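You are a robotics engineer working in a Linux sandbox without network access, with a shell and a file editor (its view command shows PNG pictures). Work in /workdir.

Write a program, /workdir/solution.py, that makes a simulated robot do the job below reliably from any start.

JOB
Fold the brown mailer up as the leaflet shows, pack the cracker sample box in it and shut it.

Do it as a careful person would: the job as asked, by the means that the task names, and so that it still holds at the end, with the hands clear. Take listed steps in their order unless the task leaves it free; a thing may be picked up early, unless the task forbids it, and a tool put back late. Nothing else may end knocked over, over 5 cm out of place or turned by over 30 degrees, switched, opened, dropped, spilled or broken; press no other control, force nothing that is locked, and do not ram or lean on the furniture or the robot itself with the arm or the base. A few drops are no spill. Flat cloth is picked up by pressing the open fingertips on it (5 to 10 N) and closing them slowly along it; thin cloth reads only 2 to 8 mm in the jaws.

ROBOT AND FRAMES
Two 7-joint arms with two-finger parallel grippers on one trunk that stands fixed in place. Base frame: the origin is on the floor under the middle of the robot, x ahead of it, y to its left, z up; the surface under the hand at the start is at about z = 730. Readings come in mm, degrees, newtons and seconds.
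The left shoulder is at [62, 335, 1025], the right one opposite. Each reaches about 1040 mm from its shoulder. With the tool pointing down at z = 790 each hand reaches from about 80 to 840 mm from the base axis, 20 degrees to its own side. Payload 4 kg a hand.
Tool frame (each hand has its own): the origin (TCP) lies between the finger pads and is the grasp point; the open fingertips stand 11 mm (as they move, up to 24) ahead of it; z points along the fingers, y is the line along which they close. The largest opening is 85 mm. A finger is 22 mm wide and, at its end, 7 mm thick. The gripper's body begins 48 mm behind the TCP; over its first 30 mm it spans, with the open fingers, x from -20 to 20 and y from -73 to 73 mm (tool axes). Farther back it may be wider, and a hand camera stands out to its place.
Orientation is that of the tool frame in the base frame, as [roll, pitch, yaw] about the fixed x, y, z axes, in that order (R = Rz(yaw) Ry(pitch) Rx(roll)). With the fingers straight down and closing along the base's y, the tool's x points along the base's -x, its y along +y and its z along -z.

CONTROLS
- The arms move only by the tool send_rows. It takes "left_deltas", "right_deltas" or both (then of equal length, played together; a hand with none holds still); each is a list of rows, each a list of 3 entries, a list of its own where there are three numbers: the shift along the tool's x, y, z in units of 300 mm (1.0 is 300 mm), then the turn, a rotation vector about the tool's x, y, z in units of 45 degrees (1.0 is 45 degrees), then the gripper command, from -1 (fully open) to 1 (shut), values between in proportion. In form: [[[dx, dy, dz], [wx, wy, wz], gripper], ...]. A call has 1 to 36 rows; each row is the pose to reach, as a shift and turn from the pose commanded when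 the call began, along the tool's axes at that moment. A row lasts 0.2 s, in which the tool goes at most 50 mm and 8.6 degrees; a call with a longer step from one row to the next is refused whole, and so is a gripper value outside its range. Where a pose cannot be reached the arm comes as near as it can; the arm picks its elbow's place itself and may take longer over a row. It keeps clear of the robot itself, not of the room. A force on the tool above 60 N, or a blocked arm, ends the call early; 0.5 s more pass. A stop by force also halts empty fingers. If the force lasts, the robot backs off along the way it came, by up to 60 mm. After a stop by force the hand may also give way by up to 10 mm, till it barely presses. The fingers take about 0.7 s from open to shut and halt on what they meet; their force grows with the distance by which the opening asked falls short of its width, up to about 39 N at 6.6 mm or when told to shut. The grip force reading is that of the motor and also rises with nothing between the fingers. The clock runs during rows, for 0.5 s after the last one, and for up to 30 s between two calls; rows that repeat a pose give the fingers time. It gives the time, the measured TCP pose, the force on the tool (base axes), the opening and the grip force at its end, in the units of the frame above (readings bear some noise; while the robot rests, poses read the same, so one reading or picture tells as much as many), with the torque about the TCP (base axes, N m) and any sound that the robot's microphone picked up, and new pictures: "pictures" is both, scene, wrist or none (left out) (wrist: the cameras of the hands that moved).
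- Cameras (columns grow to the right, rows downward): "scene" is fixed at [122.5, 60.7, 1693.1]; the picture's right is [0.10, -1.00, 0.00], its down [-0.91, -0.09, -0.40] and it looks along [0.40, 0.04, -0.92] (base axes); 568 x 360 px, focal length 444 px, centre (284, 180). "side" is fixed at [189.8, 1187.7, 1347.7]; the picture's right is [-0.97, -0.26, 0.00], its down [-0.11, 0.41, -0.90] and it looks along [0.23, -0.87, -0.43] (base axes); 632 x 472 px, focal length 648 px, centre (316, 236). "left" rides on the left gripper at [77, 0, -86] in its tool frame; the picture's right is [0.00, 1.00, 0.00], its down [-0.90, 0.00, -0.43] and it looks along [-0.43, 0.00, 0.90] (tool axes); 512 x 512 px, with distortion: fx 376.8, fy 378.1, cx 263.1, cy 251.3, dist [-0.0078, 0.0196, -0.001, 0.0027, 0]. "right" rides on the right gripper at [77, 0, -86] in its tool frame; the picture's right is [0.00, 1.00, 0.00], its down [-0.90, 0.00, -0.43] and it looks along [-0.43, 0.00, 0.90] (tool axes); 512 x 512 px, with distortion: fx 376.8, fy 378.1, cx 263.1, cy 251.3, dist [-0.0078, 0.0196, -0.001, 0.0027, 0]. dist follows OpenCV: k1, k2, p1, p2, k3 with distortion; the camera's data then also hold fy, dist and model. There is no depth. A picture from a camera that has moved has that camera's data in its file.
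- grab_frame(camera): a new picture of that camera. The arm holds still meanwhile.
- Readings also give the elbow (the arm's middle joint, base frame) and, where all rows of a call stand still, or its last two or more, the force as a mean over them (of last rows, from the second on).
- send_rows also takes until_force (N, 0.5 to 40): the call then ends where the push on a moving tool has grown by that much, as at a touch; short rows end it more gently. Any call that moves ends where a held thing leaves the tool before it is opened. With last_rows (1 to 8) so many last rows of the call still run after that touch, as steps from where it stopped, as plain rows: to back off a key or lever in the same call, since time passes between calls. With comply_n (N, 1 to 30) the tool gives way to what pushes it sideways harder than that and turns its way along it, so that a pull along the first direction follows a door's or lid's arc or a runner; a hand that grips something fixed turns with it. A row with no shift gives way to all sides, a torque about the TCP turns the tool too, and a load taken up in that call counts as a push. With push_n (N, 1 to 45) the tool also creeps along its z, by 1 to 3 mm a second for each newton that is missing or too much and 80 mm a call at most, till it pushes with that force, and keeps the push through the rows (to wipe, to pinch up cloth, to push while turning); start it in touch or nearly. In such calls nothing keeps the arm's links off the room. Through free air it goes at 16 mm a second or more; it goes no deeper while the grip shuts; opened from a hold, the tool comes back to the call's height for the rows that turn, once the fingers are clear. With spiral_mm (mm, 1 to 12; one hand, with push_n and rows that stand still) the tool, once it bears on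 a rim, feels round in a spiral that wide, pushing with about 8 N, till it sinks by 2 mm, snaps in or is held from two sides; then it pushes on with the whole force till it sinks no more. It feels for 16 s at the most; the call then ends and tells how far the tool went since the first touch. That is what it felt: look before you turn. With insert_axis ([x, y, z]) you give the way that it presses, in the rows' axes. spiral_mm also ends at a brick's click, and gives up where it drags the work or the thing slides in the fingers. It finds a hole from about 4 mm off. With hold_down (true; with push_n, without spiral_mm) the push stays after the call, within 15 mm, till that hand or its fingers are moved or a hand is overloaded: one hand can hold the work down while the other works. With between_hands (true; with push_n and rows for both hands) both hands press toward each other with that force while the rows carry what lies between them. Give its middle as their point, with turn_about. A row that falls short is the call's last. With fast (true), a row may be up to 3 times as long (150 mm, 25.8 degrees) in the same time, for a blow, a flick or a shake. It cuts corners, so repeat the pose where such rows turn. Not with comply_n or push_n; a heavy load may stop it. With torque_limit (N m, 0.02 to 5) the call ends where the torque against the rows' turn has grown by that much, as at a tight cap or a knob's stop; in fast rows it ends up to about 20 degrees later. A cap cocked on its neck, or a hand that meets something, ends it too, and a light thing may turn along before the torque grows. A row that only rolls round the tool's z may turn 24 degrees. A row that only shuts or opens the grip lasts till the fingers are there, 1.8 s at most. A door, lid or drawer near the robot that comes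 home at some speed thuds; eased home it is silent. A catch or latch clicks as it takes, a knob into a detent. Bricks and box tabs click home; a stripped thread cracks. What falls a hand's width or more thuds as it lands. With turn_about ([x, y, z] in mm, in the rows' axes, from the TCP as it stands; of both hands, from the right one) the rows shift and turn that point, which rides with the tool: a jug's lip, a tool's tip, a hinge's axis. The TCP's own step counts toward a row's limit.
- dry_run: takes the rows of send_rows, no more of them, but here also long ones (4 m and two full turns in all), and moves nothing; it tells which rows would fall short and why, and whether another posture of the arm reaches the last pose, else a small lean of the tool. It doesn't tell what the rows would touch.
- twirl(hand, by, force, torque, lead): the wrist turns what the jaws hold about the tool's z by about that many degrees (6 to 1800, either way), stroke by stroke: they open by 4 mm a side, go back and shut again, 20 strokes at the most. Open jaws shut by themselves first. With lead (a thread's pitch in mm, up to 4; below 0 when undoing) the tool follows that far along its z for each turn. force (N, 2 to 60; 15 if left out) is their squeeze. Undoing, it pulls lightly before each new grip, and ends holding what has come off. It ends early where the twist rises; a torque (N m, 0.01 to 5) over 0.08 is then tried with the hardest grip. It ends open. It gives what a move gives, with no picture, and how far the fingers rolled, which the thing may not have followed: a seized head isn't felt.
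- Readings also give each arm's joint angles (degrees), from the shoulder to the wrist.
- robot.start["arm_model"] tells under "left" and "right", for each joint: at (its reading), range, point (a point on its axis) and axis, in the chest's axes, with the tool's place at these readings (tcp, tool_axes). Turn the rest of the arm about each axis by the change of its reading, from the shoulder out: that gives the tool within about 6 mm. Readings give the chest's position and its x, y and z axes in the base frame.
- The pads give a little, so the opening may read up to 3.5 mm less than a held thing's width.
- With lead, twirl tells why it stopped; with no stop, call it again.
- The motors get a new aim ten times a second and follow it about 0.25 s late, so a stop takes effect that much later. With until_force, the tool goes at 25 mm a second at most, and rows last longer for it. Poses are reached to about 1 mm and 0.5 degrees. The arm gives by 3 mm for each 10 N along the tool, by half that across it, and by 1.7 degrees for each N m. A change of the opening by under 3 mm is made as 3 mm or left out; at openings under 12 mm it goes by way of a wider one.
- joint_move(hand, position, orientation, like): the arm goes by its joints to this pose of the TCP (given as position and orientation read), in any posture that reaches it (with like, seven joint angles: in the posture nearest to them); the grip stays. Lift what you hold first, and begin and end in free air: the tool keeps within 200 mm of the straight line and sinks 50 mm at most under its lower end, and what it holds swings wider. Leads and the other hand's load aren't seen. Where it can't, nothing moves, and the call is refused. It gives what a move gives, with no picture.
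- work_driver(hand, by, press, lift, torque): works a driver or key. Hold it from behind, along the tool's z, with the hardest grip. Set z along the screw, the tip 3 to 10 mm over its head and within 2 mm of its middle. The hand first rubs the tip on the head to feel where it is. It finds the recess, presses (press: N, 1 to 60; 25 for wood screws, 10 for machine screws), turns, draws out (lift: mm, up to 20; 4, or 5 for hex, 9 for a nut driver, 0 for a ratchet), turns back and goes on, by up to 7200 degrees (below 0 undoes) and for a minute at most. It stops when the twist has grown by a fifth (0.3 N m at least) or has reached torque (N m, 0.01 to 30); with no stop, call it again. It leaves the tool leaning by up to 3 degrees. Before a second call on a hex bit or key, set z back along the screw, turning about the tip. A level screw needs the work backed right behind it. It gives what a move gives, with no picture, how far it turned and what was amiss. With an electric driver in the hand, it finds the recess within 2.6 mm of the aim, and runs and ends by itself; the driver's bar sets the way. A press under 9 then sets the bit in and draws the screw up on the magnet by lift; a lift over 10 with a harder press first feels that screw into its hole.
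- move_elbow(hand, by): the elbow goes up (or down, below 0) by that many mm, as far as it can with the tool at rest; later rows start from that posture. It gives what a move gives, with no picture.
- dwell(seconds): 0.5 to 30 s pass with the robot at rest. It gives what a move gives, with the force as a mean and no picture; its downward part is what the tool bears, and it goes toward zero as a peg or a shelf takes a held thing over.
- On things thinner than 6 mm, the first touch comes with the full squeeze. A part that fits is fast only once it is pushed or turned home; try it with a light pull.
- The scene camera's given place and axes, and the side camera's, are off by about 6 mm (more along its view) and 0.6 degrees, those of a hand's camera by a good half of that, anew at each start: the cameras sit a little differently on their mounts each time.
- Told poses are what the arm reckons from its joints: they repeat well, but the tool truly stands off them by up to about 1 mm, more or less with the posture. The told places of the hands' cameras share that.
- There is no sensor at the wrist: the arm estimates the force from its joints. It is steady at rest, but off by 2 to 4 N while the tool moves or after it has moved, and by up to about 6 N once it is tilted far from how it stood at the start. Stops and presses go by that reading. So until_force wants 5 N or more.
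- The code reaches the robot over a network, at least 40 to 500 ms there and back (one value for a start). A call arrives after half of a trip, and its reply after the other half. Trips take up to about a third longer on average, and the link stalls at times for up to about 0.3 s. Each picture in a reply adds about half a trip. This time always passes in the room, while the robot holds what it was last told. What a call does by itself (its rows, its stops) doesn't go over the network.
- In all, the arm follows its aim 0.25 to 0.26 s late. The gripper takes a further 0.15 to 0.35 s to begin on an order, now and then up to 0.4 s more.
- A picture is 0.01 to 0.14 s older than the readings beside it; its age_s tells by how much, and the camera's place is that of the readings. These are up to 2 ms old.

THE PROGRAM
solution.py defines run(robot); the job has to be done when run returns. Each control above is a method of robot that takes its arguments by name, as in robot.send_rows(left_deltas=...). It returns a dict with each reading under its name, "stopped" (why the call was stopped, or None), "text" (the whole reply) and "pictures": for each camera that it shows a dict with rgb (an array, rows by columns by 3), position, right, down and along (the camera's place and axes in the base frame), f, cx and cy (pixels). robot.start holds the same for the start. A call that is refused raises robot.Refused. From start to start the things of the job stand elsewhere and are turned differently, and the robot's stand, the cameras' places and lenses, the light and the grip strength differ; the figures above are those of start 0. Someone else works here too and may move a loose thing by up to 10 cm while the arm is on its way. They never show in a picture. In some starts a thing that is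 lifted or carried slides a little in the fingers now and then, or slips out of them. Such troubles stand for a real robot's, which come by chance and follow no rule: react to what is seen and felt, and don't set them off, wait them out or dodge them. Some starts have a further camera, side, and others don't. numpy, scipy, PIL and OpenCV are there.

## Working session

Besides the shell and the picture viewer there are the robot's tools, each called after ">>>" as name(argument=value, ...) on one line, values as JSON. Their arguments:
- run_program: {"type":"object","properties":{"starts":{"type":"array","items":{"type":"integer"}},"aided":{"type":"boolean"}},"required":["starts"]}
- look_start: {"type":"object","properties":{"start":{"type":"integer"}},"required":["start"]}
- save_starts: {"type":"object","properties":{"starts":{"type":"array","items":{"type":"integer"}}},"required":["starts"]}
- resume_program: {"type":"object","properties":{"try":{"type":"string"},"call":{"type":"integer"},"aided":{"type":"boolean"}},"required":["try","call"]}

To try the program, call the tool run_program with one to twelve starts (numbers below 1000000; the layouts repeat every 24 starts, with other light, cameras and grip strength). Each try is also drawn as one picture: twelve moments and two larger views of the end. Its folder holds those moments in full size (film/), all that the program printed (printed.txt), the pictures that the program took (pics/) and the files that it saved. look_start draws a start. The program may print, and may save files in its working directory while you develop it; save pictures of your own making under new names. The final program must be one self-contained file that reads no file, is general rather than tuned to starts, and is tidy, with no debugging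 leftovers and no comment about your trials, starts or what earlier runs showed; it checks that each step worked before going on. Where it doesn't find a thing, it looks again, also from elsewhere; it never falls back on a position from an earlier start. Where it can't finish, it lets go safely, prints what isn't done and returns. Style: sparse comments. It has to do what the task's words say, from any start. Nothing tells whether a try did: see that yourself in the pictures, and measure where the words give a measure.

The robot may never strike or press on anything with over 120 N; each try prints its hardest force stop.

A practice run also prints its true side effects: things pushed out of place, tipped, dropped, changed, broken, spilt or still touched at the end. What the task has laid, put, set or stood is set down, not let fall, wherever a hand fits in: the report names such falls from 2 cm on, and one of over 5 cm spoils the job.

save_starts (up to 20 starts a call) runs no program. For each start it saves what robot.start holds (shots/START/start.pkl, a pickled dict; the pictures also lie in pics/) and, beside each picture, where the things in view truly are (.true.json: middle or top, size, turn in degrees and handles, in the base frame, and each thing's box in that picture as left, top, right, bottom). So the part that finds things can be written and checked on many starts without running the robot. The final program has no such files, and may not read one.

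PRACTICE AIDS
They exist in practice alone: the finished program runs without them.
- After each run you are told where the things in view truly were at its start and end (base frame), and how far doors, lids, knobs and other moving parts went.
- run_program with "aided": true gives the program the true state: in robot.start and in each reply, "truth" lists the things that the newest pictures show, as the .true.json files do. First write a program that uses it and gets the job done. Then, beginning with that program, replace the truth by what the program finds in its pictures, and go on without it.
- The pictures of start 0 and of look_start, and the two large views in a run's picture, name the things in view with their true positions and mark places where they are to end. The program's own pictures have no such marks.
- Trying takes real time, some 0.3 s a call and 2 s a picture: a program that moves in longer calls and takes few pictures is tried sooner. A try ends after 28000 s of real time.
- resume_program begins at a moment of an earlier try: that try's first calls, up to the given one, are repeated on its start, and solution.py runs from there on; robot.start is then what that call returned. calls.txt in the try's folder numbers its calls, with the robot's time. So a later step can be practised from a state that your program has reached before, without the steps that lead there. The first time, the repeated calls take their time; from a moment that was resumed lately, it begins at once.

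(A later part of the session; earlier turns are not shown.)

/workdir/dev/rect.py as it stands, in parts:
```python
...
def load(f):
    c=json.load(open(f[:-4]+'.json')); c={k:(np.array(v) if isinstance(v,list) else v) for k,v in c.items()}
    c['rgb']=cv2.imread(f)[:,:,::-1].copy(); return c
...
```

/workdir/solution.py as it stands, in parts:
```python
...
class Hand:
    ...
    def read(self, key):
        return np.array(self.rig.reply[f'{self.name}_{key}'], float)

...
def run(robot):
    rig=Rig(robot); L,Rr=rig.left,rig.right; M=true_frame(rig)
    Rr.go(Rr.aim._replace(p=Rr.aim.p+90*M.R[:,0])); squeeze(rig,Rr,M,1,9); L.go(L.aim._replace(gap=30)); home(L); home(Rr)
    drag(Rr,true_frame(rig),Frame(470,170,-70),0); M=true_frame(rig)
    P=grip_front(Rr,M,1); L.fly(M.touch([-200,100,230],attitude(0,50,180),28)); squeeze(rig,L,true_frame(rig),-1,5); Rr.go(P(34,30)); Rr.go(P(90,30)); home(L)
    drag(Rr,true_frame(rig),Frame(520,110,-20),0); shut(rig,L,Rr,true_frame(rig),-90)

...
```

```bash
cd /workdir && cat dev/model.py dev/dbg.py dev/mk.py dev/t1.py
```

```text
def card_panels():
    """name: (parent, point on the crease, bearing away from the crease, outline), all on the flat blank."""
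    def box(x0, x1, y0, y1):
        return [(x0, y0), (x1, y0), (x1, y1), (x0, y1)]

    tuck = [(82, 234.1), (82, 262), (76, 276), (62, 282)]
    panels = {'floor': (None, (0, 0), 0, box(-98.3, 98.3, -61.4, 61.4)),
              'front': ('floor', (0, -61.4), -90, box(-95, 95, -114.5, -61.4)),
              'back': ('floor', (0, 61.4), 90, box(-95, 95, 61.4, 114.1)),
              'lid': ('back', (0, 114.1), 90, box(-87, 87, 114.1, 234.1)),
              'tuck': ('lid', (0, 234.1), 90, tuck + [(-x, y) for x, y in tuck[::-1]])}
    ear = [(95, 63.5), (152.5, 63.5), (152.5, 97), (128, 110), (95, 113)]
    for s, side in SIDES.items():
        half = {'front ear': ('front', 95, [(x, -y) for x, y in ear]),
                'back ear': ('back', 95, ear),
                'wing': ('lid', 87, [(87, 116), (110, 135), (131, 168), (131, 213), (87, 228)]),
                'outer': ('floor', 98.3, box(98.3, 151.3, -61.4, 61.4)),
                'top': (f'{side} outer', 151.3, box(151.3, 158.2, -58.5, 58.5)),
                'inner': (f'{side} top', 158.2, [(158.2, -58.5), (209.5, -56), (209.5, 56), (158.2, 58.5)]),
                'front tab': (f'{side} inner', 209.5, box(209.5, 212, -43, -22)),
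                'back tab': (f'{side} inner', 209.5, box(209.5, 212, 22, 43))}
        for name, (parent, crease, outline) in half.items():
            panels[f'{side} {name}'] = (parent, (s * crease, 0), 90 - 90 * s, [(s * x, y) for x, y in outline])
    return {name: (parent, np.array([*at, CARD / 2]), heading(away - 90), np.c_[outline, np.full(len(outline), CARD / 2)])
            for name, (parent, at, away, outline) in panels.items()}


def card_edges():
    """Rows of panel number, point and direction along all panel edges."""
    rows = []
    for i, (_, _, _, outline) in enumerate(PANELS.values()):
        for a, b in zip(outline, np.roll(outline, -1, 0)):
            n = int(np.linalg.norm(b - a) / 6)
            rows += [[i, *(a + (b - a) * (k + 0.5) / n), *unit(b - a)] for k in range(n)]
    return np.array(rows)


CARD = 2.6
SIDES = {1: 'right', -1: 'left'}
PANELS = card_panels()
EDGES = card_edges()


class Mailer:
    """The jointed card: x, y and yaw of its floor, and the angle of each crease."""

    def __init__(self, values):
        self.values = dict.fromkeys(PANELS, 0.0) | values
        self.frame = Frame(self['x'], self['y'], self['yaw'])
        placed = {None: (self.frame.R, self.frame.o)}
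        for name, (parent, at, axis, _) in PANELS.items():
            R, t = placed[parent]
            turned = R @ spin(axis, self[name]) if self[name] else R
            placed[name] = turned, t + (R - turned) @ at
        self.R, self.t = (np.array([placed[name][k] for name in PANELS]) for k in (0, 1))

    def __getitem__(self, name):
        return self.values[name]

    def changed(self, values):
        return Mailer(self.values | values)

    def place(self, panel, points):
        return np.einsum('...ij,...j->...i', self.R[panel], points) + self.t[panel]

    def silhouette(self, view, shrink=1):
        mask = np.zeros(view.warmth[::shrink, ::shrink].shape, np.uint8)
        for i, (_, _, _, outline) in enumerate(PANELS.values()):
            corners = view.project(self.place(i, np.vstack([outline + CARD / 2 * UP, outline - CARD / 2 * UP])))
            cv2.fillConvexPoly(mask, cv2.convexHull(np.round(corners * 16 / shrink).astype(np.int32)), 1, shift=4)
        return mask


np.set_printoptions(suppress=True,precision=1,linewidth=200)
SHORT={'brown mailer '+a:b for a,b in {'front wall':'F','back wall':'B','lid':'L','tuck flap':'T','left front ear':'lfe','right front ear':'rfe','left back ear':'lbe','right back ear':'rbe','left outer wall':'lo','left wall top':'lt','left inner wall':'li','right outer wall':'ro','right wall top':'rt','right inner wall':'ri','left lid wing':'lw','right lid wing':'rw'}.items()}
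def things(r):
    return {x['name']:x for x in r.get('truth') or []}
def true_frame(rig):
    m=things(rig.reply)['brown mailer']; return Frame(*m['centre'][:2],m['yaw'])
def true_angles(rig):
    t=things(rig.reply); return {v:t[k]['now'] for k,v in SHORT.items() if k in t}
import pickle,base64
LOG={}
def restore(rig):
    if SAVED:
        for h,a in zip((rig.left,rig.right),pickle.loads(base64.b64decode(SAVED))): h.aim=Pose(*a)
def trace(rig):
    LOG[rig.reply['time']]=(tuple(rig.left.aim),tuple(rig.right.aim)); pickle.dump(LOG,open('aims.pkl','wb'))
    for l in rig.reply['text'].split('\n'):
        if not l.startswith(('left_','right_','chest','time','truth','left joints','right joints')): print('   >>',l[:200])
def show(tag,hand,M,keys,at=(0,0)):
    p,R,g=hand.pose; a=true_angles(hand.rig); m=things(hand.rig.reply).get('brown mailer')
    print(f"{hand.rig.reply['time']:.0f}s",tag,np.round(M.local(p+R@[at[0],at[1],tip_length(g)]),0).astype(int),'F',np.round(hand.read('contact_force')@M.R).astype(int),' '.join(f"{k}={a[k]:.0f}" for k in keys.split() if k in a),*((np.round(M.local(m['centre'])).astype(int),m['yaw'],m['tilt']) if m else ()))
import sys,pickle,base64,os
parts=[a for a in sys.argv[1:] if a.endswith('.py')]; rest=[a for a in sys.argv[1:] if not a.endswith('.py')]
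saved=''
if rest:
    d='runs/'+rest[0]; t=[float(l.split()[1]) for l in open(d+'/calls.txt') if l.split()[0]==rest[1]][0]
    log=pickle.load(open(d+'/aims.pkl','rb')); k=max(x for x in log if x<=t+.45); print('aim from',k,'for',t)
    saved=base64.b64encode(pickle.dumps(log[k])).decode()
open('solution.py','w').write(''.join(open('dev/'+p).read() for p in ['core.py','dbg.py']+parts)+f'\nSAVED={saved!r}\n')
import pickle,json,sys
exec(open('dev/core.py').read()+open('dev/model.py').read()); sys.path.insert(0,'dev'); import rect
np.set_printoptions(precision=2,suppress=True)
class V: pass
for s in range(0,24,2):
    d=pickle.load(open(f'shots/{s}/start.pkl','rb')); t={x['name']:x for x in json.load(open(f'shots/{s}/pics/000_scene.true.json'))}; m=t['brown mailer']; M=Mailer(dict(x=m['centre'][0],y=m['centre'][1],yaw=m['yaw']))
    out=[]
    for cam in ('scene','left'):
        c=d['pictures'][cam]; v=V(); lg=np.log(cv2.GaussianBlur(c['rgb'].astype(np.float32),(0,0),1)+8); v.warmth=2*lg[...,0]-lg[...,1]-lg[...,2]; v.project=lambda P:rect.project({k:np.array(x) for k,x in c.items()},P)
        k=M.silhouette(v); i=cv2.erode(k,np.ones((13,13)))>0; o=(cv2.dilate(k,np.ones((41,41)))>0)&~(cv2.dilate(k,np.ones((15,15)))>0)
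        if i.sum()>2000: out+=[cam,np.percentile(v.warmth[i],[15,50,95]),np.percentile(v.warmth[o],[15,50,85])]
    print(s,*out)
```

```bash
cd /workdir && for f in e10 e15 x e17 y; do echo "#### $f"; cat dev/$f.py; done
```

```text
#### e10
def hold(hand,M,p,R,gap,force):
    pose=M.touch(p,R,gap,(11,0))
    return hand.line([pose,hand.pressing(pose,-force*UP)],step=8)
def run(robot):
    rig=Rig(robot); L,Rr=rig.left,rig.right; M=true_frame(rig); G=Frame(480,170,-10)
    Rr.fly(Frame(400,-250,0).touch([0,0,220],attitude(-30),85))
    R=attitude(90)
    L.fly(M.touch([0,0,20],R,85),100)
    L.go(M.touch([0,0,2.6],R,85),L.pressing(M.touch([0,0,2.6],R,85),-10*UP),step=10)
    L.go(L.pressing(G.touch([0,0,2.6],R,85),-10*UP),step=15,turn=5); L.go(G.touch([0,0,30],R,85)); show('slid',L,G,'')
    M=true_frame(rig); E=(-11,0)
    RH=attitude(90,25); R1=attitude(-90,-3); R2=attitude(-90,25)
    rig.play({L:L.flight(M.touch([0,45,15],RH,85,(11,0))),Rr:Rr.flight(M.touch([0,-125,15],R1,40,E),100)})
    rig.play({L:hold(L,M,[0,45,2.6],RH,85,32),Rr:Rr.line([M.touch([0,-122,4],R1,40,E),Rr.pressing(M.touch([0,-119,0],R1,40,E),-4*UP)],step=8)})
    show('held',L,M,'F')
    def arc(a,N=0,D=0): return Rr.pressing(M.touch([0,-61.4-53*cos(a),53*sin(a)],R1,40,E),M.R@[0,cos(a),-sin(a)]*N-D*UP)
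    Rr.go(arc(0,18,8),arc(0,18,8),step=6); show('push',Rr,M,'F',E)
    Rr.go(*[arc(a,20) for a in (4,8,14,20,26,32)],step=6); show('32',Rr,M,'F',E)
    Rr.go(*[arc(a,18) for a in (40,48,56,64)],step=8); show('64',Rr,M,'F',E)
    Rr.go(M.touch([0,-125,50],R1,40,E),M.touch([0,-122,11],R2,40,E),step=20); show('rest',Rr,M,'F',E)
    if true_angles(rig)['F']<15: return
    def face(a,N=0,r=40): return Rr.pressing(M.touch([0,-61.4-r*cos(a)-1.3*sin(a),1.3+r*sin(a)-1.3*cos(a)],R2,40,E),M.R@[0,sin(a),cos(a)]*N)
    Rr.go(M.touch([0,-103,11],R2,40,E),*[face(a,8) for a in (50,70,90,110,130)],step=12); show('130',Rr,M,'F rfe',E)
    for i in range(2): rig.reply=robot.dwell(seconds=4); show('130',Rr,M,'F rfe',E)
    Rr.go(face(100),face(70),face(45),step=25); show('rest',Rr,M,'F rfe',E)
    for i in range(3):
        Rr.go(*[face(a,8) for a in (70,90,110,130)],step=20); show('130',Rr,M,'F rfe',E)
        Rr.go(face(100),face(70),face(45),step=25); show('rest',Rr,M,'F rfe',E)
    Rr.go(*[face(a,8) for a in (70,90,110,130)],face(142,16),face(153,22),step=12); show('153',Rr,M,'F rfe',E)
    Rr.go(face(130),face(100),face(60),step=25); show('rest',Rr,M,'F rfe',E)
#### e15
def run(robot):
    rig=Rig(robot); L,Rr=rig.left,rig.right; M=true_frame(rig); E=(-11,0)
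    G=Frame(480,170,-10); RH=attitude(-90,15); R1=attitude(90,-3); R2=attitude(90,25)
    rig.play({L:L.flight(M.touch([0,292,15],R1,40,E)),Rr:Rr.flight(M.touch([0,-25,15],RH,85,(11,0)),90)})
    rig.play({Rr:hold(Rr,M,[0,-25,2.6],RH,85,32),L:L.line([M.touch([0,290,4],R1,40,E),L.pressing(M.touch([0,287,0],R1,40,E),-4*UP)],step=8)})
    def arc(l,N=0,D=0):
        a=np.array([.25,1.25,1.35])*l; l=np.array([52.7,120,48])
        return L.pressing(M.touch([0,61.4+l@cos(a),l@sin(a)],R1,40,E),M.R@[0,-cos(a[2]),-sin(a[2])]*N-D*UP)
    K='B L T rbe F'; R2=attitude(90,35)
    L.go(arc(0,14,8),arc(0,14,8),*[arc(a,14) for a in (1.5,3,6,10)],step=8); L.go(*[arc(a,12) for a in (20,30,40,48,48,48,48,48)],step=20); show('48',L,M,K,E)
    fork=lambda r,e,lean,g,h=114.1:M.touch([0,h+r*cos(e),1.3+r*sin(e)],attitude(0,lean,90),g)
    L.go(M.touch([0,250,165],R1,40,E)); L.fly(fork(205,30,52,85)); show('rest',L,M,K)
    if true_angles(rig)['L']<8: return
    L.go(fork(148,27,52,85),step=20); show('fork',L,M,K); L.go(fork(140,30,52,40),fork(134,32,52,0),fork(134,32,52,0),fork(134,32,52,0),fork(134,32,52,0),step=5); show('pinched',L,M,K); print(L.pose.gap)
    def pull(a,T): return L.pressing(fork(186.7,a,90-a-3,0,61.4),M.R@[0,cos(a),sin(a)]*T)
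    L.go(pull(35,5),pull(45,7),pull(55,7),step=20); show('55',L,M,K)
    L.go(*[pull(a,7) for a in (65,75,85,95,95,95,95,95,95)],step=20); show('95',L,M,K); 0
    L.go(*[pull(a,0) for a in (85,75,65,58)],step=35); L.go(L.aim._replace(gap=50)); L.go(fork(240,56,34,50,61.4),fork(260,40,38,0,61.4)); show('rest',L,M,K)
    R2=attitude(0,38,90); E=(0,10)
    L.go(M.touch([0,230,28],R2,0,E),M.touch([0,130,28],R2,0,E)); show('in',L,M,K,E)
    def face(a,N=0,r=38): return L.pressing(M.touch([0,61.4+r*cos(a)+1.3*sin(a),1.3+r*sin(a)-1.3*cos(a)],R2,0,E),M.R@[0,-sin(a),cos(a)]*N)
    for a in (50,70,90,110,125,140,153):
        L.go(face(a,np.interp(a,[90,110,140,153],[4,10,17,26])),step=12); show(f'face {a}',L,M,K,E)
    0; rig.reply=robot.dwell(seconds=5)
    L.go(face(110),face(80),M.touch([0,160,40],R2,0,E),M.touch([0,260,60],R2,0,E),step=22); show('rest',L,M,K,E)
    Rr.go(M.touch([0,-25,10],RH,85,(11,0)),M.touch([0,-25,90],RH,85,(11,0)),step=20); show('free',L,M,K,E)
    G=Frame(500,170,-80); L.fly(G.touch([-330,0,200],attitude(180,25),0),200); M=true_frame(rig); drag(Rr,M,G,0); M=true_frame(rig)
    ears(rig,Rr,L,M,1); M=true_frame(rig); ears(rig,L,Rr,M,-1)
#### x
def hold(hand,M,p,R,gap,force):
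    pose=M.touch(p,R,gap,(11,0))
    return hand.line([pose,hand.pressing(pose,-force*UP)],step=8)
def drag(hand,M,G,cam):
    R=attitude(cam)
    hand.fly(M.touch([0,-63,70],R,40),90); hand.go(M.touch([0,-63,16],R,40),step=20); hand.go(M.touch([0,-61.4,14],R,0)); hand.go(hand.aim,hand.aim)
    print('width',hand.pose.gap)
    n=int(max(np.linalg.norm(G.o-M.o)/20,abs(wrap(G.yaw-M.yaw))/6))+1
    hand.go(*[Frame(*(M.o+s*(G.o-M.o))[:2],M.yaw+s*wrap(G.yaw-M.yaw)).touch([0,-61.4,14],R,0) for s in np.arange(1,n+1)/n]); show('dragged',hand,G,'F')
    hand.go(hand.aim._replace(gap=40)); hand.go(G.touch([0,-63,75],R,40)); show('let go',hand,G,'F')
def ears(rig,W,H,M,s):
    out=0 if s>0 else 180; RH=attitude(180-out,25); R=attitude(out,25,out-30*s); c='r' if s>0 else 'l'; K=f'F B L {c}fe {c}be {c}w {c}o'
    def at(e,end,z=20,r=35): return M.touch([s*(95+r*cos(e)+15*sin(e)),end*(65-r*sin(e)+15*cos(e)),z],R,0)
    rig.play({W:W.flight(at(-20,-1,70),100)}); H.fly(M.touch([-s*20,0,15],RH,60,(11,0)),100)
    rig.play({H:hold(H,M,[-s*20,0,2.6],RH,60,25)})
    for end in (-1,1):
        if end>0: W.go(at(-20,1,20,80)); 
        W.go(at(-20,end),step=25); show('start',W,M,K)
        W.go(*[at(e,end) for e in (10,40,70)],step=25); show('70',W,M,K)
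        W.go(*[at(e,end) for e in (95,120,135,150)],step=25); show('150',W,M,K); rig.reply=rig.robot.dwell(seconds=2)
        W.go(at(120,end),at(90,end),at(60,end),M.touch([s*175,0,20],R,0)); show('rest',W,M,K)
    H.go(M.touch([-s*20,0,10],RH,60,(11,0)),M.touch([-s*20,0,90],RH,60,(11,0)),step=25)
def side_up(rig,W,H,M,s):
    out=0 if s>0 else 180; RH=attitude(180-out,25); c='r' if s>0 else 'l'; K=f'F B {c}fe {c}be {c}o {c}t {c}i'
    lean=lambda a:attitude(90,a,out)   # tool y = +x
    R1=lean(5); E=(0,s*22.5)
    W.fly(M.touch([s*222,0,15],R1,45,E),80); H.fly(M.touch([s*5,0,15],RH,60,(11,0)),100)
    rig.play({H:hold(H,M,[s*5,0,2.6],RH,60,35),W:W.line([M.touch([s*218,0,4],R1,45,E),W.pressing(M.touch([s*215,0,0],R1,45,E),-4*UP)],step=8)})
    def arc(a,N=0,D=0): return W.pressing(M.touch([s*(151.3+58.2*cos(a)),0,58.2*sin(a)],R1,45,E),M.R@[-s*cos(a),0,-sin(a)]*N-D*UP)
    W.go(arc(0,16,8),arc(0,16,8),*[arc(a,16) for a in (4,8,14,22,28,28,28)],step=8); show(f'28',W,M,K,E)
    W.go(arc(8,4),M.touch([s*218,0,4],R1,45,E),M.touch([s*215,0,2],lean(15),45,E),step=10); show('down',W,M,K,E)
    up=lambda a,l:M.touch([s*(146+58.2*cos(a)-8*sin(l)),0,58.2*sin(a)-8*cos(l)],lean(l),45,E)
    W.go(up(10,15),up(20,22),up(30,30),step=8); show(30,W,M,K,E)
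    W.go(*[up(a,30) for a in (42,54,66,78,78,78)],step=12); show(78,W,M,K,E)
    A=lambda x,z,g,l=40:M.touch([s*x,0,z],lean(l),g,(0,-s*(g/2+3)))
    W.go(M.touch([s*222,0,35],lean(35),45,E),A(222,16,0)); show('rest',W,M,K)
def side_over(rig,W,H,M,s):
    out=0 if s>0 else 180; RH=attitude(180-out,25); c='r' if s>0 else 'l'; K=f'F B {c}fe {c}be {c}o {c}t {c}i'
    lean=lambda l,f:spin([0,s,0],l)@attitude(90,f,-90)
    A=lambda x,z,g,f=0:M.touch([s*x,25,z],lean(40,f),g,(-11,-s*g/2))
    B=lambda x,z,g,l,f:M.touch([s*x,25,z],lean(l,f),g,(-11,s*g/2))
    W.go(A(222,16,0),A(192,16,0),A(178,52,0),A(152,74,0),A(130,80,0),step=15); show('40',W,M,K)
    W.go(A(112,65,44),A(98,65,44,5),A(86,65,44,10),step=10); show(f'curl',W,M,K)
    W.go(A(74,62,44,15),A(66,59,44,20),step=10); show(f'curl',W,M,K)
    for z,g,l,f in ((33,44,27,35),(34,40,14,45),(34,33,0,52),(26,24,0,52),(18,15,0,52),(17,10.5,0,52)):
        W.go(B(100,z,g,l,f),step=10,turn=5); show(f'roll {l} {g} {W.pose.gap}',W,M,K,(-11,0))
    for f in (10,20,30,40):
        W.go(W.pressing(B(100,11,10.5,0,52),-f*UP),step=4); show(f'press {f} {W.pose.gap}',W,M,K,(-11,0))
    W.go(W.aim._replace(gap=14)); show(f'ease {W.pose.gap}',W,M,K,(-11,0))
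    W.go(B(110,18,30,0,52),B(110,18,30,0,52),B(110,18,30,0,52),B(110,80,30,0,52),step=25); show('done',W,M,K)
    H.go(M.touch([s*5,0,10],RH,60,(11,0)),M.touch([s*5,0,90],RH,60,(11,0)),step=25)
#### e17
def run(robot):
    rig=Rig(robot); H,W=rig.left,rig.right; M=true_frame(rig); s=1
    out=0 if s>0 else 180; RH=attitude(180-out,25); c='r' if s>0 else 'l'; K=f'F B {c}fe {c}be {c}o {c}t {c}i'
    lean=lambda l,f:spin([0,s,0],l)@attitude(90,f,-90)
    C=lambda z,g:M.touch([s*95,25,z],lean(0,52),g,(-11,0))
    W.go(C(17,8),C(17,8),C(17,8));  show(f'shut {W.pose.gap}',W,M,K,(-11,0))
    for f in (10,20,25,30,35,40,45):
        W.go(W.pressing(C(11,8),-f*UP),step=4); show(f'press {f} {W.pose.gap}',W,M,K,(-11,0))
    W.go(C(14,8)); W.go(C(14,30)); W.go(C(80,30),step=25); show('done',W,M,K)
    H.go(M.touch([s*5,0,10],RH,60,(11,0)),M.touch([s*5,0,90],RH,60,(11,0)),step=25)
#### y
X=np.array([1.,0,0])
def lid_axes(al): return np.array([0,63.5,54.]),np.array([0,-cos(al),sin(al)]),np.array([0,-sin(al),-cos(al)])
def tool(d,c): return np.column_stack([c,np.cross(c,d),-d])
def grip_front(H,M,s):
    out=0 if s>0 else 180; R=attitude(180-out,35,out); P=lambda z,g:M.touch([s*38,-61.4,z],R,g)
    H.fly(P(80,30),100); H.go(P(34,30),step=20); H.go(P(34,0)); print('F grip',H.pose.gap); return P
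def wing(rig,W,M,s,top):
    a=true_angles(rig); al=180-a['B']-a['L']; o,h,n=lid_axes(al); K='B L T lw rw'
    def P(th,g,back=0,b=50):
        u=s*X*cos(th)+n*sin(th); d=cos(b)*h+sin(b)*u
        return M.touch(o+87*s*X+84*h+32*u+back*d,tool(d,sin(b)*h-cos(b)*u),g)
    W.fly(P(0,60,45),230); W.go(P(0,60),step=20); W.go(P(0,0)); show(f'pinch {W.pose.gap}',W,M,K)
    W.go(*[P(t,0) for t in range(10,101,10)]); show('100',W,M,K)
    W.go(*[P(t,0) for t in range(110,141,10)]); show('140',W,M,K)
    W.go(P(top,0)); rig.reply=rig.robot.dwell(seconds=6); show(top,W,M,K); print(W.read('joint angles'))
    W.go(*[P(t,0) for t in range(140,89,-10)]); W.go(P(90,30)); W.go(P(90,30,50)); show('rest',W,M,K)
def tuck(rig,W,M,s,top):
    a=true_angles(rig); al=180-a['B']-a['L']; o,h,n=lid_axes(al); K='B L T lw rw'
    def P(th,g,back=0,b=50):
        u=h*cos(th)+n*sin(th); d=cos(b)*u+sin(b)*s*X
        return M.touch(o+40*s*X+120*h+28*u+back*u,tool(d,sin(b)*u-cos(b)*s*X),g)
    W.fly(P(0,60,45),230); W.go(P(0,60),step=20); W.go(P(0,0)); show(f'pinch {W.pose.gap}',W,M,K)
    W.go(*[P(t,0) for t in range(10,top+1,10)]); rig.reply=rig.robot.dwell(seconds=3); show(top,W,M,K); print(W.read('joint angles'))
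    W.go(*[P(t,0) for t in range(top,59,-10)]); W.go(P(60,30)); W.go(P(60,30,50)); show('rest',W,M,K)
def shut(rig,W,H,M,hc):
    K='F B L T lw rw'; cam=0
    def fork(g,back=0): return M.touch([30,-61.4+4-back*sin(50),54.4-13+back*cos(50)],attitude(0,50,-90),g)
    def lid(al,v,lean,g=85):
        o,h,n=lid_axes(al); return M.touch([0,61.4,54]+v*h-1.3*n,attitude(0,lean,90),g,(0,g/2+(6.5 if al>lean else 0)))
    H.fly(fork(50,60),150); H.go(fork(50),step=20); H.go(fork(16)); H.go(H.pressing(fork(16),-6*UP)); show(f'fork {H.pose.gap}',H,M,K)
    W.fly(M.touch([0,175,130],attitude(0),85,(0,49)),260); show('behind',W,M,K)
    W.go(M.touch([0,120,135],attitude(0),85,(0,49)),lid(100,98,0),lid(85,95,0),step=20); show('85',W,M,K)
    W.go(lid(70,90,10),lid(60,85,20),step=15); show('60',W,M,K)
    W.go(lid(50,80,30),lid(45,78,35),step=10); show('45',W,M,K)
    W.go(lid(37,76,42),step=10); show('37',W,M,K)
    H.go(fork(16)); H.go(fork(40)); H.go(fork(40,70)); show('free',W,M,K)
    W.go(lid(32,76,39)); show('32',W,M,K)
    E=(-11,0) if hc==-90 else (11,0)
    push=lambda y,z:M.touch([0,y,z],attitude(hc,8,-90),50,E)
    H.fly(push(-120,66)); H.go(push(-85,66),step=15); show('near',H,M,K,E)
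    for y in (-75,-65,-55): H.go(push(y,62),step=8); show(y,H,M,K,E)
    H.go(push(-55,58))
    for al in (27,22,18,15): W.go(lid(al,78,al+7),step=5); show(al,H,M,K,E)
    H.go(push(-100,75)); show('off',W,M,K)
    for al in (8,3,0,-2,-4): W.go(lid(al,80,al+7),step=5); show(al,W,M,K)
    W.go(W.aim._replace(p=W.aim.p+80*UP),step=15); show('let go',W,M,K); rig.reply=rig.robot.dwell(seconds=5); show('later',W,M,K)
def squeeze(rig,W,M,s,end):
    a=true_angles(rig); al=180-a['B']-a['L']; o,h,n=lid_axes(al); o=np.array([0,61.4,54]); K='B L T lw rw'; b=70
    R=tool(cos(b)*h+sin(b)*s*X,sin(b)*h-cos(b)*s*X)
    def P(x,g,back=3): return M.touch(o+x*s*X+76*h+(g/2-back)*n,R,g)
    W.fly(P(150,28),0); W.go(P(110,28),step=20); W.go(P(98,36),P(88,40),step=8); show('up',W,M,K)
    W.go(P(72,36),P(64,28),step=8); show('in',W,M,K); W.go(P(61,18,2),P(60,end,1.3),step=4); rig.reply=rig.robot.dwell(seconds=5); show(f'squeezed {W.pose.gap}',W,M,K)
    W.go(P(66,30),P(80,42),P(110,42),P(150,42),step=10); show('rest',W,M,K)
def home(h):
    s=1 if h.name=='left' else -1; p=Frame(430,s*335,0).touch([0,0,300],attitude(0),60)
    h.go(h.aim._replace(p=np.r_[h.aim.p[:2],TABLE+270])); h.go(h.aim._replace(p=(h.aim.p+p.p)/2))
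    h.rig.reply=h.rig.robot.joint_move(hand=h.name,position=p.p.tolist(),orientation=Rotation.from_matrix(p.R).as_euler('xyz',degrees=True).tolist(),like=[0,20,0,90,0,70,0]); h.aim=h.pose._replace(gap=h.aim.gap); trace(h.rig)
```

```bash
cd /workdir && cat dev/e18.py; echo ------; tail -n 22 runs/042_start2/solution.py | cut -c1-400; echo ------; ls runs; cat dev/rect.py dev/mont.py dev/crop.py dev/map.py; python3 -c "
import json; t=json.load(open('shots/2/pics/000_scene.true.json')); print(t.keys()); 
for x in t['things']: print(x)"
```

```text
def run(robot):
    rig=Rig(robot); L,Rr=rig.left,rig.right; M=true_frame(rig)
    Rr.go(Rr.aim._replace(p=Rr.aim.p+90*M.R[:,0])); squeeze(rig,Rr,M,1,9); L.go(L.aim._replace(gap=30)); home(L); home(Rr)
    drag(Rr,true_frame(rig),Frame(470,170,-70),0); M=true_frame(rig)
    P=grip_front(Rr,M,1); L.fly(M.touch([-200,100,230],attitude(0,50,180),28)); squeeze(rig,L,true_frame(rig),-1,5); Rr.go(P(34,30)); Rr.go(P(90,30)); home(L)
    drag(Rr,true_frame(rig),Frame(520,110,-20),0); shut(rig,L,Rr,true_frame(rig),-90)
------
    W.go(P(top,0)); rig.reply=rig.robot.dwell(seconds=6); show(top,W,M,K); print(W.read('joint angles'))
    W.go(*[P(t,0) for t in range(140,89,-10)]); W.go(P(90,30)); W.go(P(90,30,50)); show('rest',W,M,K)
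def tuck(rig,W,M,s,top):
    a=true_angles(rig); al=180-a['B']-a['L']; o,h,n=lid_axes(al); K='B L T lw rw'
    def P(th,g,back=0,b=50):
        u=h*cos(th)+n*sin(th); d=cos(b)*u+sin(b)*s*X
        return M.touch(o+40*s*X+120*h+28*u+back*u,tool(d,sin(b)*u-cos(b)*s*X),g)
    W.fly(P(0,60,45),230); W.go(P(0,60),step=20); W.go(P(0,0)); show(f'pinch {W.pose.gap}',W,M,K)
    W.go(*[P(t,0) for t in range(10,top+1,10)]); rig.reply=rig.robot.dwell(seconds=3); show(top,W,M,K); print(W.read('joint angles'))
    W.go(*[P(t,0) for t in range(top,59,-10)]); W.go(P(60,30)); W.go(P(60,30,50)); show('rest',W,M,K)
def run(robot):
    rig=Rig(robot); L,Rr=rig.left,rig.right; M=true_frame(rig); RH=attitude(180,25)
    c=things(rig.reply).get('cracker sample box'); print(c)
    L.go(M.touch([5,0,6],RH,30,(11,0)),*[M.touch([5,0,6],RH,30,(11,0))]*3,M.touch([5,0,90],RH,30,(11,0)),M.touch([-250,-30,200],RH,30,(11,0)),step=25)
    C=Frame(546,-108,-24); R=attitude(0)
    Rr.fly(C.touch([0,0,50],R,85),150); Rr.go(C.touch([0,0,12],R,85)); Rr.go(Rr.aim._replace(gap=50)); print('cracker',Rr.pose.gap,Rr.read('gripper_force'),Rr.read('contact_force'))
    M=true_frame(rig); Rr.fly(M.touch([0,0,80],R,50),100); print(Rr.read('contact_force')); Rr.go(M.touch([0,0,8],R,50),step=15); show('set',Rr,M,'F B'); Rr.go(Rr.aim._replace(gap=60)); show('open',Rr,M,'F B'); Rr.go(M.touch([0,0,120],R,60),step=20); show('out',Rr,M,'F B')
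    G=Frame(450,205,-75); drag(Rr,true_frame(rig),G,0); M=true_frame(rig); Rr.fly(M.touch([200,50,230],attitude(180,25,0),60),200)
    P=grip_front(L,M,-1); wing(rig,Rr,true_frame(rig),1,150); L.go(P(34,30)); L.go(P(90,30)); L.fly(M.touch([-200,50,230],attitude(0,25,180),60),200)
    M=true_frame(rig); P=grip_front(Rr,M,1); wing(rig,L,true_frame(rig),-1,155); tuck(rig,L,true_frame(rig),-1,100)

SAVED='gASV0wEAAAAAAACMFm51bXB5Ll9jb3JlLm11bHRpYXJyYXmUjAxfcmVjb25zdHJ1Y3SUk5SMBW51bXB5lIwHbmRhcnJheZSTlEsAhZRDAWKUh5RSlChLAUsDhZRoA4wFZHR5cGWUk5SMAmY4lImIh5RSlChLA4wBPJROTk5K/////0r/////SwB0lGKJQxj6ChJl/29+QJ/p//mG6mhACwsx2R8Kh0CUdJRiaAJoBUsAhZRoB4eUUpQoSwFLA0sDhpRoD4lDSDszGPtiqc6/IITvWDDr7j9l7IYjJ124PyROm6ivO+w/UVTrqKd70D8W0yIzZjfZv0Qhhejb7tm/ET9DMbVThb9H0glP20Dtv5R0lGJLPIeUaAJoBUsAhZRoB4eUUpQoS
------
003_start0
004_start21
005_start21
006_start21
007_start22
008_start2
009_start5
010_start5
011_start5
012_start5
012_start7
013_start5
014_start5
015_start5
016_start20
016_start29
016_start5
016_start53
016_start7
017_start5
018_start2
019_start2
020_start2
021_start2
022_start2
023_start2
024_start2
025_start2
026_start2
027_start2
028_start2
029_start2
030_start2
031_start2
032_start2
033_start2
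034_start2
035_start2
036_start2
037_start2
038_start2
039_start2
040_start2
041_start2
042_start2
043_start2
044_start2
import json,cv2,numpy as np
def load(f):
    c=json.load(open(f[:-4]+'.json')); c={k:(np.array(v) if isinstance(v,list) else v) for k,v in c.items()}
    c['rgb']=cv2.imread(f)[:,:,::-1].copy(); return c
def project(c,P):
    d=P-c['position']; z=d@c['along']; x=d@c['right']/z; y=d@c['down']/z
    if 'dist' in c:
        k1,k2,p1,p2,k3=c['dist']; r=x*x+y*y; s=1+k1*r+k2*r*r+k3*r**3
        x,y=x*s+2*p1*x*y+p2*(r+2*x*x),y*s+p1*(r+2*y*y)+2*p2*x*y
    return np.stack([c['cx']+c['f']*x,c['cy']+c.get('fy',c['f'])*y],-1)
def rect(c,o,yaw,xr,yr,res,z):
    xs=np.arange(xr[0],xr[1],res); ys=np.arange(yr[1],yr[0],-res); X,Y=np.meshgrid(xs,ys); a=np.radians(yaw)
    P=np.stack([o[0]+X*np.cos(a)-Y*np.sin(a),o[1]+X*np.sin(a)+Y*np.cos(a),X*0+z],-1)
    uv=project(c,P).astype(np.float32)
    return cv2.remap(c['rgb'],uv[...,0],uv[...,1],cv2.INTER_CUBIC)
import sys,cv2,numpy as np,glob
out=sys.argv[1]; cols=int(sys.argv[2]); sc=float(sys.argv[3]); fs=sys.argv[4:]
ims=[]
for f in fs:
    im=cv2.imread(f); im=cv2.resize(im,None,fx=sc,fy=sc,interpolation=cv2.INTER_CUBIC if sc>1 else cv2.INTER_AREA)
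    cv2.putText(im,f.split('/')[-1][:-4],(3,15),0,0.5,(0,255,255),1); ims.append(im)
H=max(i.shape[0] for i in ims); W=max(i.shape[1] for i in ims)
rows=(len(ims)+cols-1)//cols
M=np.zeros((rows*H,cols*W,3),np.uint8)
for k,im in enumerate(ims): M[k//cols*H:k//cols*H+im.shape[0],k%cols*W:k%cols*W+im.shape[1]]=im
cv2.imwrite(out,M)
import sys,cv2,glob,numpy as np
sys.path.insert(0,'dev'); from rect import *
# crop.py x y z half cols files...
P=np.array([float(a) for a in sys.argv[1:4]]); h=float(sys.argv[4]); cols=int(sys.argv[5]); ims=[]; S=min(700,1200//cols)
for f in sys.argv[6:]:
    c=load(f); u,v=project(c,P); r=h*c['f']/((P-c['position'])@c['along']); k=S/2/r
    im=cv2.warpAffine(c['rgb'][:,:,::-1],np.array([[k,0,S/2-k*u],[0,k,S/2-k*v]]),(S,S),flags=cv2.INTER_CUBIC)
    cv2.putText(im,f.split('/')[-1][:-4],(3,15),0,0.5,(0,255,255),1); ims.append(im)
while len(ims)%cols: ims.append(ims[0]*0)
cv2.imwrite('v/a.png',np.vstack([np.hstack(ims[i:i+cols]) for i in range(0,len(ims),cols)]))
import sys; sys.path.insert(0,'dev')
from rect import *
ims=[]
for s in range(24):
    c=load(f'shots/{s}/pics/000_scene.png')
    im=rect(c,(0,0),-90,(-700,600),(0,1100),4.5,730)[:,:,::-1].copy()
    px=lambda x,y:(int((-y+700)/4.5),int((1100-x)/4.5))
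    t=json.load(open(f'shots/{s}/pics/000_scene.true.json')); t=t if isinstance(t,list) else t.get('things',t)
    for x in t:
        if x['name'] in('mailer leaflet','cracker sample box'):
            a=np.radians(x['yaw']); u=np.array([np.cos(a),np.sin(a)]); v=np.array([-u[1],u[0]]); o=np.array(x['centre'][:2])
            cv2.polylines(im,[np.array([px(*(o+i*u*x['size'][0]/2+j*v*x['size'][1]/2)) for i,j in((1,1),(1,-1),(-1,-1),(-1,1))])],True,(0,0,255),1)
    for x in (400,500,600):
        for y in (0,100,200): cv2.circle(im,px(x,y),1,(255,255,0),-1)
    for y in(335,-335): cv2.circle(im,px(62,y),int(720/4.5),(0,255,255),1)
    cv2.putText(im,str(s),(3,15),0,0.5,(0,255,255),1); ims.append(im)
cv2.imwrite('v/a.png',np.vstack([np.hstack(ims[i:i+6]) for i in range(0,24,6)]))
dict_keys(['time_s', 'things'])
{'name': 'brown mailer', 'centre': [551.0, 104.0, 731.0], 'size': [196.0, 123.0, 3.0], 'yaw': -44.0, 'tilt': 0, 'foot_top_z': [730.0, 733.0], 'box': [227, 160, 320, 237]}
{'name': 'cracker sample box', 'centre': [546.0, -108.0, 744.0], 'size': [110.0, 54.0, 28.0], 'yaw': -24.0, 'tilt': 0, 'foot_top_z': [730.0, 758.0], 'box': [270, 266, 321, 297]}
{'name': 'brown mailer inside', 'top': [553.0, 106.0, 733.0], 'size': [152.0, 96.0], 'yaw': -44.0}
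{'name': 'brown mailer left lid wing', 'centre': [597.0, 304.0, 731.0], 'handles': [[595.0, 326.0, 731.0]], 'moves': 'turns', 'axis': [0.7, 0.72, 0.0], 'pivot': [609.0, 288.0, 731.0], 'now': 0.0, 'shut_open': [90.0, 0.0], 'box': [261, 109, 286, 144]}
{'name': 'brown mailer left back ear', 'centre': [524.0, 251.0, 731.0], 'handles': [[505.0, 264.0, 731.0]], 'moves': 'turns', 'axis': [0.7, 0.72, 0.0], 'pivot': [545.0, 233.0, 731.0], 'now': 0.0, 'shut_open': [90.0, 0.0], 'box': [235, 140, 263, 159]}
{'name': 'brown mailer lid', 'centre': [672.0, 229.0, 731.0], 'moves': 'turns', 'axis': [0.72, -0.7, 0.0], 'pivot': [630.0, 186.0, 731.0], 'now': -0.0, 'shut_open': [90.0, 0.0], 'box': [266, 110, 346, 175]}
{'name': 'brown mailer left outer wall', 'centre': [461.0, 191.0, 731.0], 'moves': 'turns', 'axis': [0.7, 0.72, 0.0], 'pivot': [480.0, 172.0, 731.0], 'now': 0.0, 'shut_open': [90.0, 0.0], 'box': [208, 150, 251, 200]}
{'name': 'brown mailer left wall top', 'centre': [440.0, 212.0, 731.0], 'moves': 'turns', 'axis': [0.7, 0.72, 0.0], 'pivot': [442.0, 209.0, 731.0], 'now': 0.0, 'shut_open': [90.0, 0.0], 'box': [207, 151, 233, 189]}
{'name': 'brown mailer back wall', 'centre': [612.0, 167.0, 731.0], 'moves': 'turns', 'axis': [0.72, -0.7, 0.0], 'pivot': [594.0, 148.0, 731.0], 'now': -0.0, 'shut_open': [90.0, 0.0], 'box': [253, 144, 328, 194]}
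{'name': 'brown mailer left inner wall', 'centre': [419.0, 232.0, 731.0], 'handles': [[406.0, 245.0, 731.0]], 'moves': 'turns', 'axis': [0.7, 0.72, 0.0], 'pivot': [437.0, 214.0, 731.0], 'now': 0.0, 'shut_open': [90.0, 0.0], 'box': [190, 143, 231, 188]}
{'name': 'brown mailer tuck flap', 'centre': [730.0, 288.0, 731.0], 'handles': [[741.0, 299.0, 731.0]], 'moves': 'turns', 'axis': [0.72, -0.7, 0.0], 'pivot': [714.0, 271.0, 731.0], 'now': -0.0, 'shut_open': [90.0, 0.0], 'box': [289, 100, 349, 137]}
{'name': 'brown mailer right front ear', 'centre': [578.0, -44.0, 731.0], 'handles': [[596.0, -56.0, 731.0]], 'moves': 'turns', 'axis': [-0.7, -0.72, 0.0], 'pivot': [557.0, -26.0, 731.0], 'now': -0.0, 'shut_open': [90.0, 0.0], 'box': [285, 238, 315, 261]}
{'name': 'brown mailer left front ear', 'centre': [403.0, 127.0, 731.0], 'handles': [[389.0, 145.0, 731.0]], 'moves': 'turns', 'axis': [0.7, 0.72, 0.0], 'pivot': [421.0, 106.0, 731.0], 'now': -0.0, 'shut_open': [90.0, 0.0], 'box': [201, 192, 227, 218]}
{'name': 'brown mailer right lid wing', 'centre': [750.0, 156.0, 731.0], 'handles': [[771.0, 154.0, 731.0]], 'moves': 'turns', 'axis': [-0.7, -0.72, 0.0], 'pivot': [733.0, 167.0, 731.0], 'now': 0.0, 'shut_open': [90.0, 0.0], 'box': [326, 140, 357, 175]}
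{'name': 'brown mailer front wall', 'centre': [489.0, 41.0, 731.0], 'moves': 'turns', 'axis': [-0.72, 0.7, 0.0], 'pivot': [508.0, 59.0, 731.0], 'now': 0.0, 'shut_open': [90.0, 0.0], 'box': [216, 201, 295, 256]}
{'name': 'brown mailer right inner wall', 'centre': [683.0, -25.0, 731.0], 'handles': [[696.0, -38.0, 731.0]], 'moves': 'turns', 'axis': [-0.7, -0.72, 0.0], 'pivot': [664.0, -7.0, 731.0], 'now': 0.0, 'shut_open': [90.0, 0.0], 'box': [319, 207, 359, 258]}
```

```bash
cd /workdir && for r in 038 039 040 041 043 044; do echo "### $r"; python3 - <<EOF
s=open('runs/${r}_start2/solution.py').read()
i=s.rfind('def run(robot)')
print(s[i:s.rfind('SAVED=')])
EOF
done; cat runs/044_start2/printed.txt | cut -c1-150
```

```text
### 038
def run(robot):
    rig=Rig(robot); L,Rr=rig.left,rig.right; M=true_frame(rig)
    side_up(rig,Rr,L,M,1)
    if true_angles(rig)['rt']>15: side_over(rig,Rr,L,true_frame(rig),1)


### 039
def run(robot):
    rig=Rig(robot); L,Rr=rig.left,rig.right; M=true_frame(rig)
    side_up(rig,Rr,L,M,1)
    if true_angles(rig)['rt']>15: side_over(rig,Rr,L,true_frame(rig),1)


### 040
def run(robot):
    rig=Rig(robot); L,Rr=rig.left,rig.right; M=true_frame(rig)
    side_over(rig,Rr,L,true_frame(rig),1)


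### 041
def run(robot):
    rig=Rig(robot); H,W=rig.left,rig.right; M=true_frame(rig); s=1
    out=0 if s>0 else 180; RH=attitude(180-out,25); c='r' if s>0 else 'l'; K=f'F B {c}fe {c}be {c}o {c}t {c}i'
    lean=lambda l,f:spin([0,s,0],l)@attitude(90,f,-90)
    C=lambda z,g:M.touch([s*95,25,z],lean(0,52),g,(-11,0))
    W.go(C(17,8),C(17,8),C(17,8));  show(f'shut {W.pose.gap}',W,M,K,(-11,0))
    for f in (10,20,25,30,35,40,45):
        W.go(W.pressing(C(11,8),-f*UP),step=4); show(f'press {f} {W.pose.gap}',W,M,K,(-11,0))
    W.go(C(14,8)); W.go(C(14,30)); W.go(C(80,30),step=25); show('done',W,M,K)
    H.go(M.touch([s*5,0,10],RH,60,(11,0)),M.touch([s*5,0,90],RH,60,(11,0)),step=25)


### 043
def run(robot):
    rig=Rig(robot); L,Rr=rig.left,rig.right; home(L); home(Rr)
    drag(Rr,true_frame(rig),Frame(505,110,-115),0); home(Rr); M=true_frame(rig)
    P=grip_front(L,M,-1); wing(rig,Rr,true_frame(rig),1,158); L.go(P(34,30)); L.go(P(90,30)); home(L); home(Rr)
    drag(Rr,true_frame(rig),Frame(520,110,-20),0); shut(rig,L,Rr,true_frame(rig),-90)


### 044
def run(robot):
    rig=Rig(robot); L,Rr=rig.left,rig.right; M=true_frame(rig)
    Rr.go(Rr.aim._replace(p=Rr.aim.p+90*M.R[:,0])); squeeze(rig,Rr,M,1,9); L.go(L.aim._replace(gap=30)); home(L); home(Rr)
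    drag(Rr,true_frame(rig),Frame(470,170,-70),0); M=true_frame(rig)
    P=grip_front(Rr,M,1); L.fly(M.touch([-200,100,230],attitude(0,50,180),28)); squeeze(rig,L,true_frame(rig),-1,5); Rr.go(P(34,30)); Rr.go(P(90,30)); home(L)
    drag(Rr,true_frame(rig),Frame(520,110,-20),0); shut(rig,L,Rr,true_frame(rig),-90)


626s up [ 89  91 126] F [ 5  3 -3] B=90 L=-33 T=49 rw=94 [-1  0  2] -115.0 0
627s in [ 64  96 123] F [ 5  2 -2] B=90 L=-33 T=49 rw=132 [-1  0  2] -114.0 0
634s squeezed 6.8 [ 61 104 118] F [ 5  2 -2] B=90 L=-34 T=49 rw=172 [-1  0  2] -115.0 0
637s rest [150  89 126] F [ 2  3 -4] B=90 L=-32 lw=73 rw=102 [0 0 2] -115.0 0
width 2.8
668s dragged [  1 -60  14] F [ 2  1 -1] F=90 [1 2 2] -70.0 0
670s let go [  2 -62  75] F [1 0 0] F=90 [0 1 1] -70.0 0
F grip 2.8
688s up [-88  88 128] F [ 1  4 -4] B=90 L=-32 T=49 lw=96 [0 0 2] -70.0 0
689s in [-64  93 125] F [-3  2 -5] B=90 L=-32 T=49 lw=133 [1 1 2] -71.0 0
696s squeezed 6.8 [-60 101 120] F [-2  2 -4] B=90 L=-32 T=49 lw=172 [1 0 2] -71.0 0
700s rest [-151   86  128] F [ 2  2 -4] B=90 L=-32 lw=102 rw=101 [0 0 2] -70.0 0
width 2.8
723s dragged [  2 -62  13] F [-1 -1  0] F=90 [1 0 2] -20.0 0
726s let go [  2 -63  75] F [ 0 -1 -2] F=90 [1 0 1] -20.0 0
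733s fork 16.4 [ 31 -57  41] F [ 1 -1  1] F=90 B=90 L=-32 lw=102 rw=101 [0 0 2] -20.0 0
735s behind [  0 224 129] F [ 1 -1  1] F=90 B=90 L=-32 T=49 lw=102 [0 0 1] -20.0 0
737s 85 [  0 104 149] F [ 1  2 -1] F=90 B=91 L=3 T=60 lw=102 rw=101 [0 0 4] -20.0 2
739s 60 [  0  67 112] F [ 0 -2  0] F=90 B=91 L=26 T=60 lw=102 rw=101 [0 0 3] -20.0 2
741s 45 [ 0 48 83] F [0 1 2] F=89 B=92 L=42 T=60 lw=102 rw=101 [0 0 2] -20.0 0
742s 37 [ 0 35 75] F [0 2 2] F=89 B=92 L=47 T=58 lw=102 rw=101 [-1 -1  1] -20.0 0
746s free [-1 34 73] F [1 1 0] F=89 B=92 L=48 T=48 lw=102 rw=101 [-1 -7  1] -19.0 0
747s 32 [ 0 32 70] F [ 0 -1  1] F=89 B=92 L=51 T=48 lw=102 rw=101 [ 0 -9  1] -20.0 0
752s near [  1 -86  66] F [ 1 -5 -1] F=89 B=91 L=50 T=53 lw=102 rw=101 [ 0 -9  1] -20.0 0
753s -75 [  1 -78  60] F [ 0 -8 -3] F=89 B=91 L=47 T=69 lw=102 rw=101 [ 0 -9  1] -20.0 0
754s -65 [  1 -69  58] F [  0 -10  -4] F=89 B=91 L=45 T=81 lw=102 rw=101 [ 0 -9  2] -20.0 0
755s -55 [  1 -58  59] F [ 1 -7 -5] F=89 B=91 L=46 T=100 lw=102 rw=101 [ 1 -8  1] -20.0 0
757s 27 [  1 -58  55] F [ 1 -5 -3] F=90 B=91 L=50 T=106 lw=102 rw=101 [ 1 -8  1] -20.0 0
758s 22 [  1 -57  55] F [ 0 -5 -4] F=90 B=91 L=57 T=114 lw=102 rw=101 [ 1 -8  1] -20.0 0
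759s 18 [  1 -57  56] F [ 0 -4 -4] F=90 B=91 L=63 T=117 lw=102 rw=101 [ 0 -9  1] -20.0 0
760s 15 [  1 -57  56] F [ 0 -4 -4] F=90 B=91 L=68 T=117 lw=102 rw=101 [ 1 -7  1] -20.0 0
761s off [ 1 27 62] F [1 1 5] F=89 B=91 L=69 T=102 lw=102 rw=101 [ 1 -7  1] -20.0 0
762s 8 [-1 25 56] F [-2 -1  2] F=89 B=91 L=78 T=99 lw=102 rw=101 [ -1 -12   1] -20.0 0
764s 3 [-1 25 53] F [0 0 3] F=89 B=91 L=84 T=95 lw=102 rw=101 [ -1 -13   1] -20.0 0
764s 0 [ 0 24 52] F [0 0 4] F=89 B=91 L=87 T=92 lw=102 rw=101 [ -1 -14   1] -20.0 0
766s -2 [ 0 24 51] F [ 0 -1  1] F=89 B=91 L=90 T=90 lw=102 rw=101 [ -1 -14   1] -20.0 0
766s -4 [ 0 23 50] F [-1 -1  4] F=89 B=91 L=91 T=89 lw=102 rw=101 [ -1 -14   1] -20.0 0
768s let go [  0  25 128] F [ 0 -2 -2] F=89 B=91 L=91 T=89 lw=102 rw=101 [ -1 -14   1] -20.0 0
774s later [  0  25 128] F [ 0 -2 -2] F=89 B=91 L=91 T=89 lw=102 rw=101 [ -1 -14   1] -20.0 0
```

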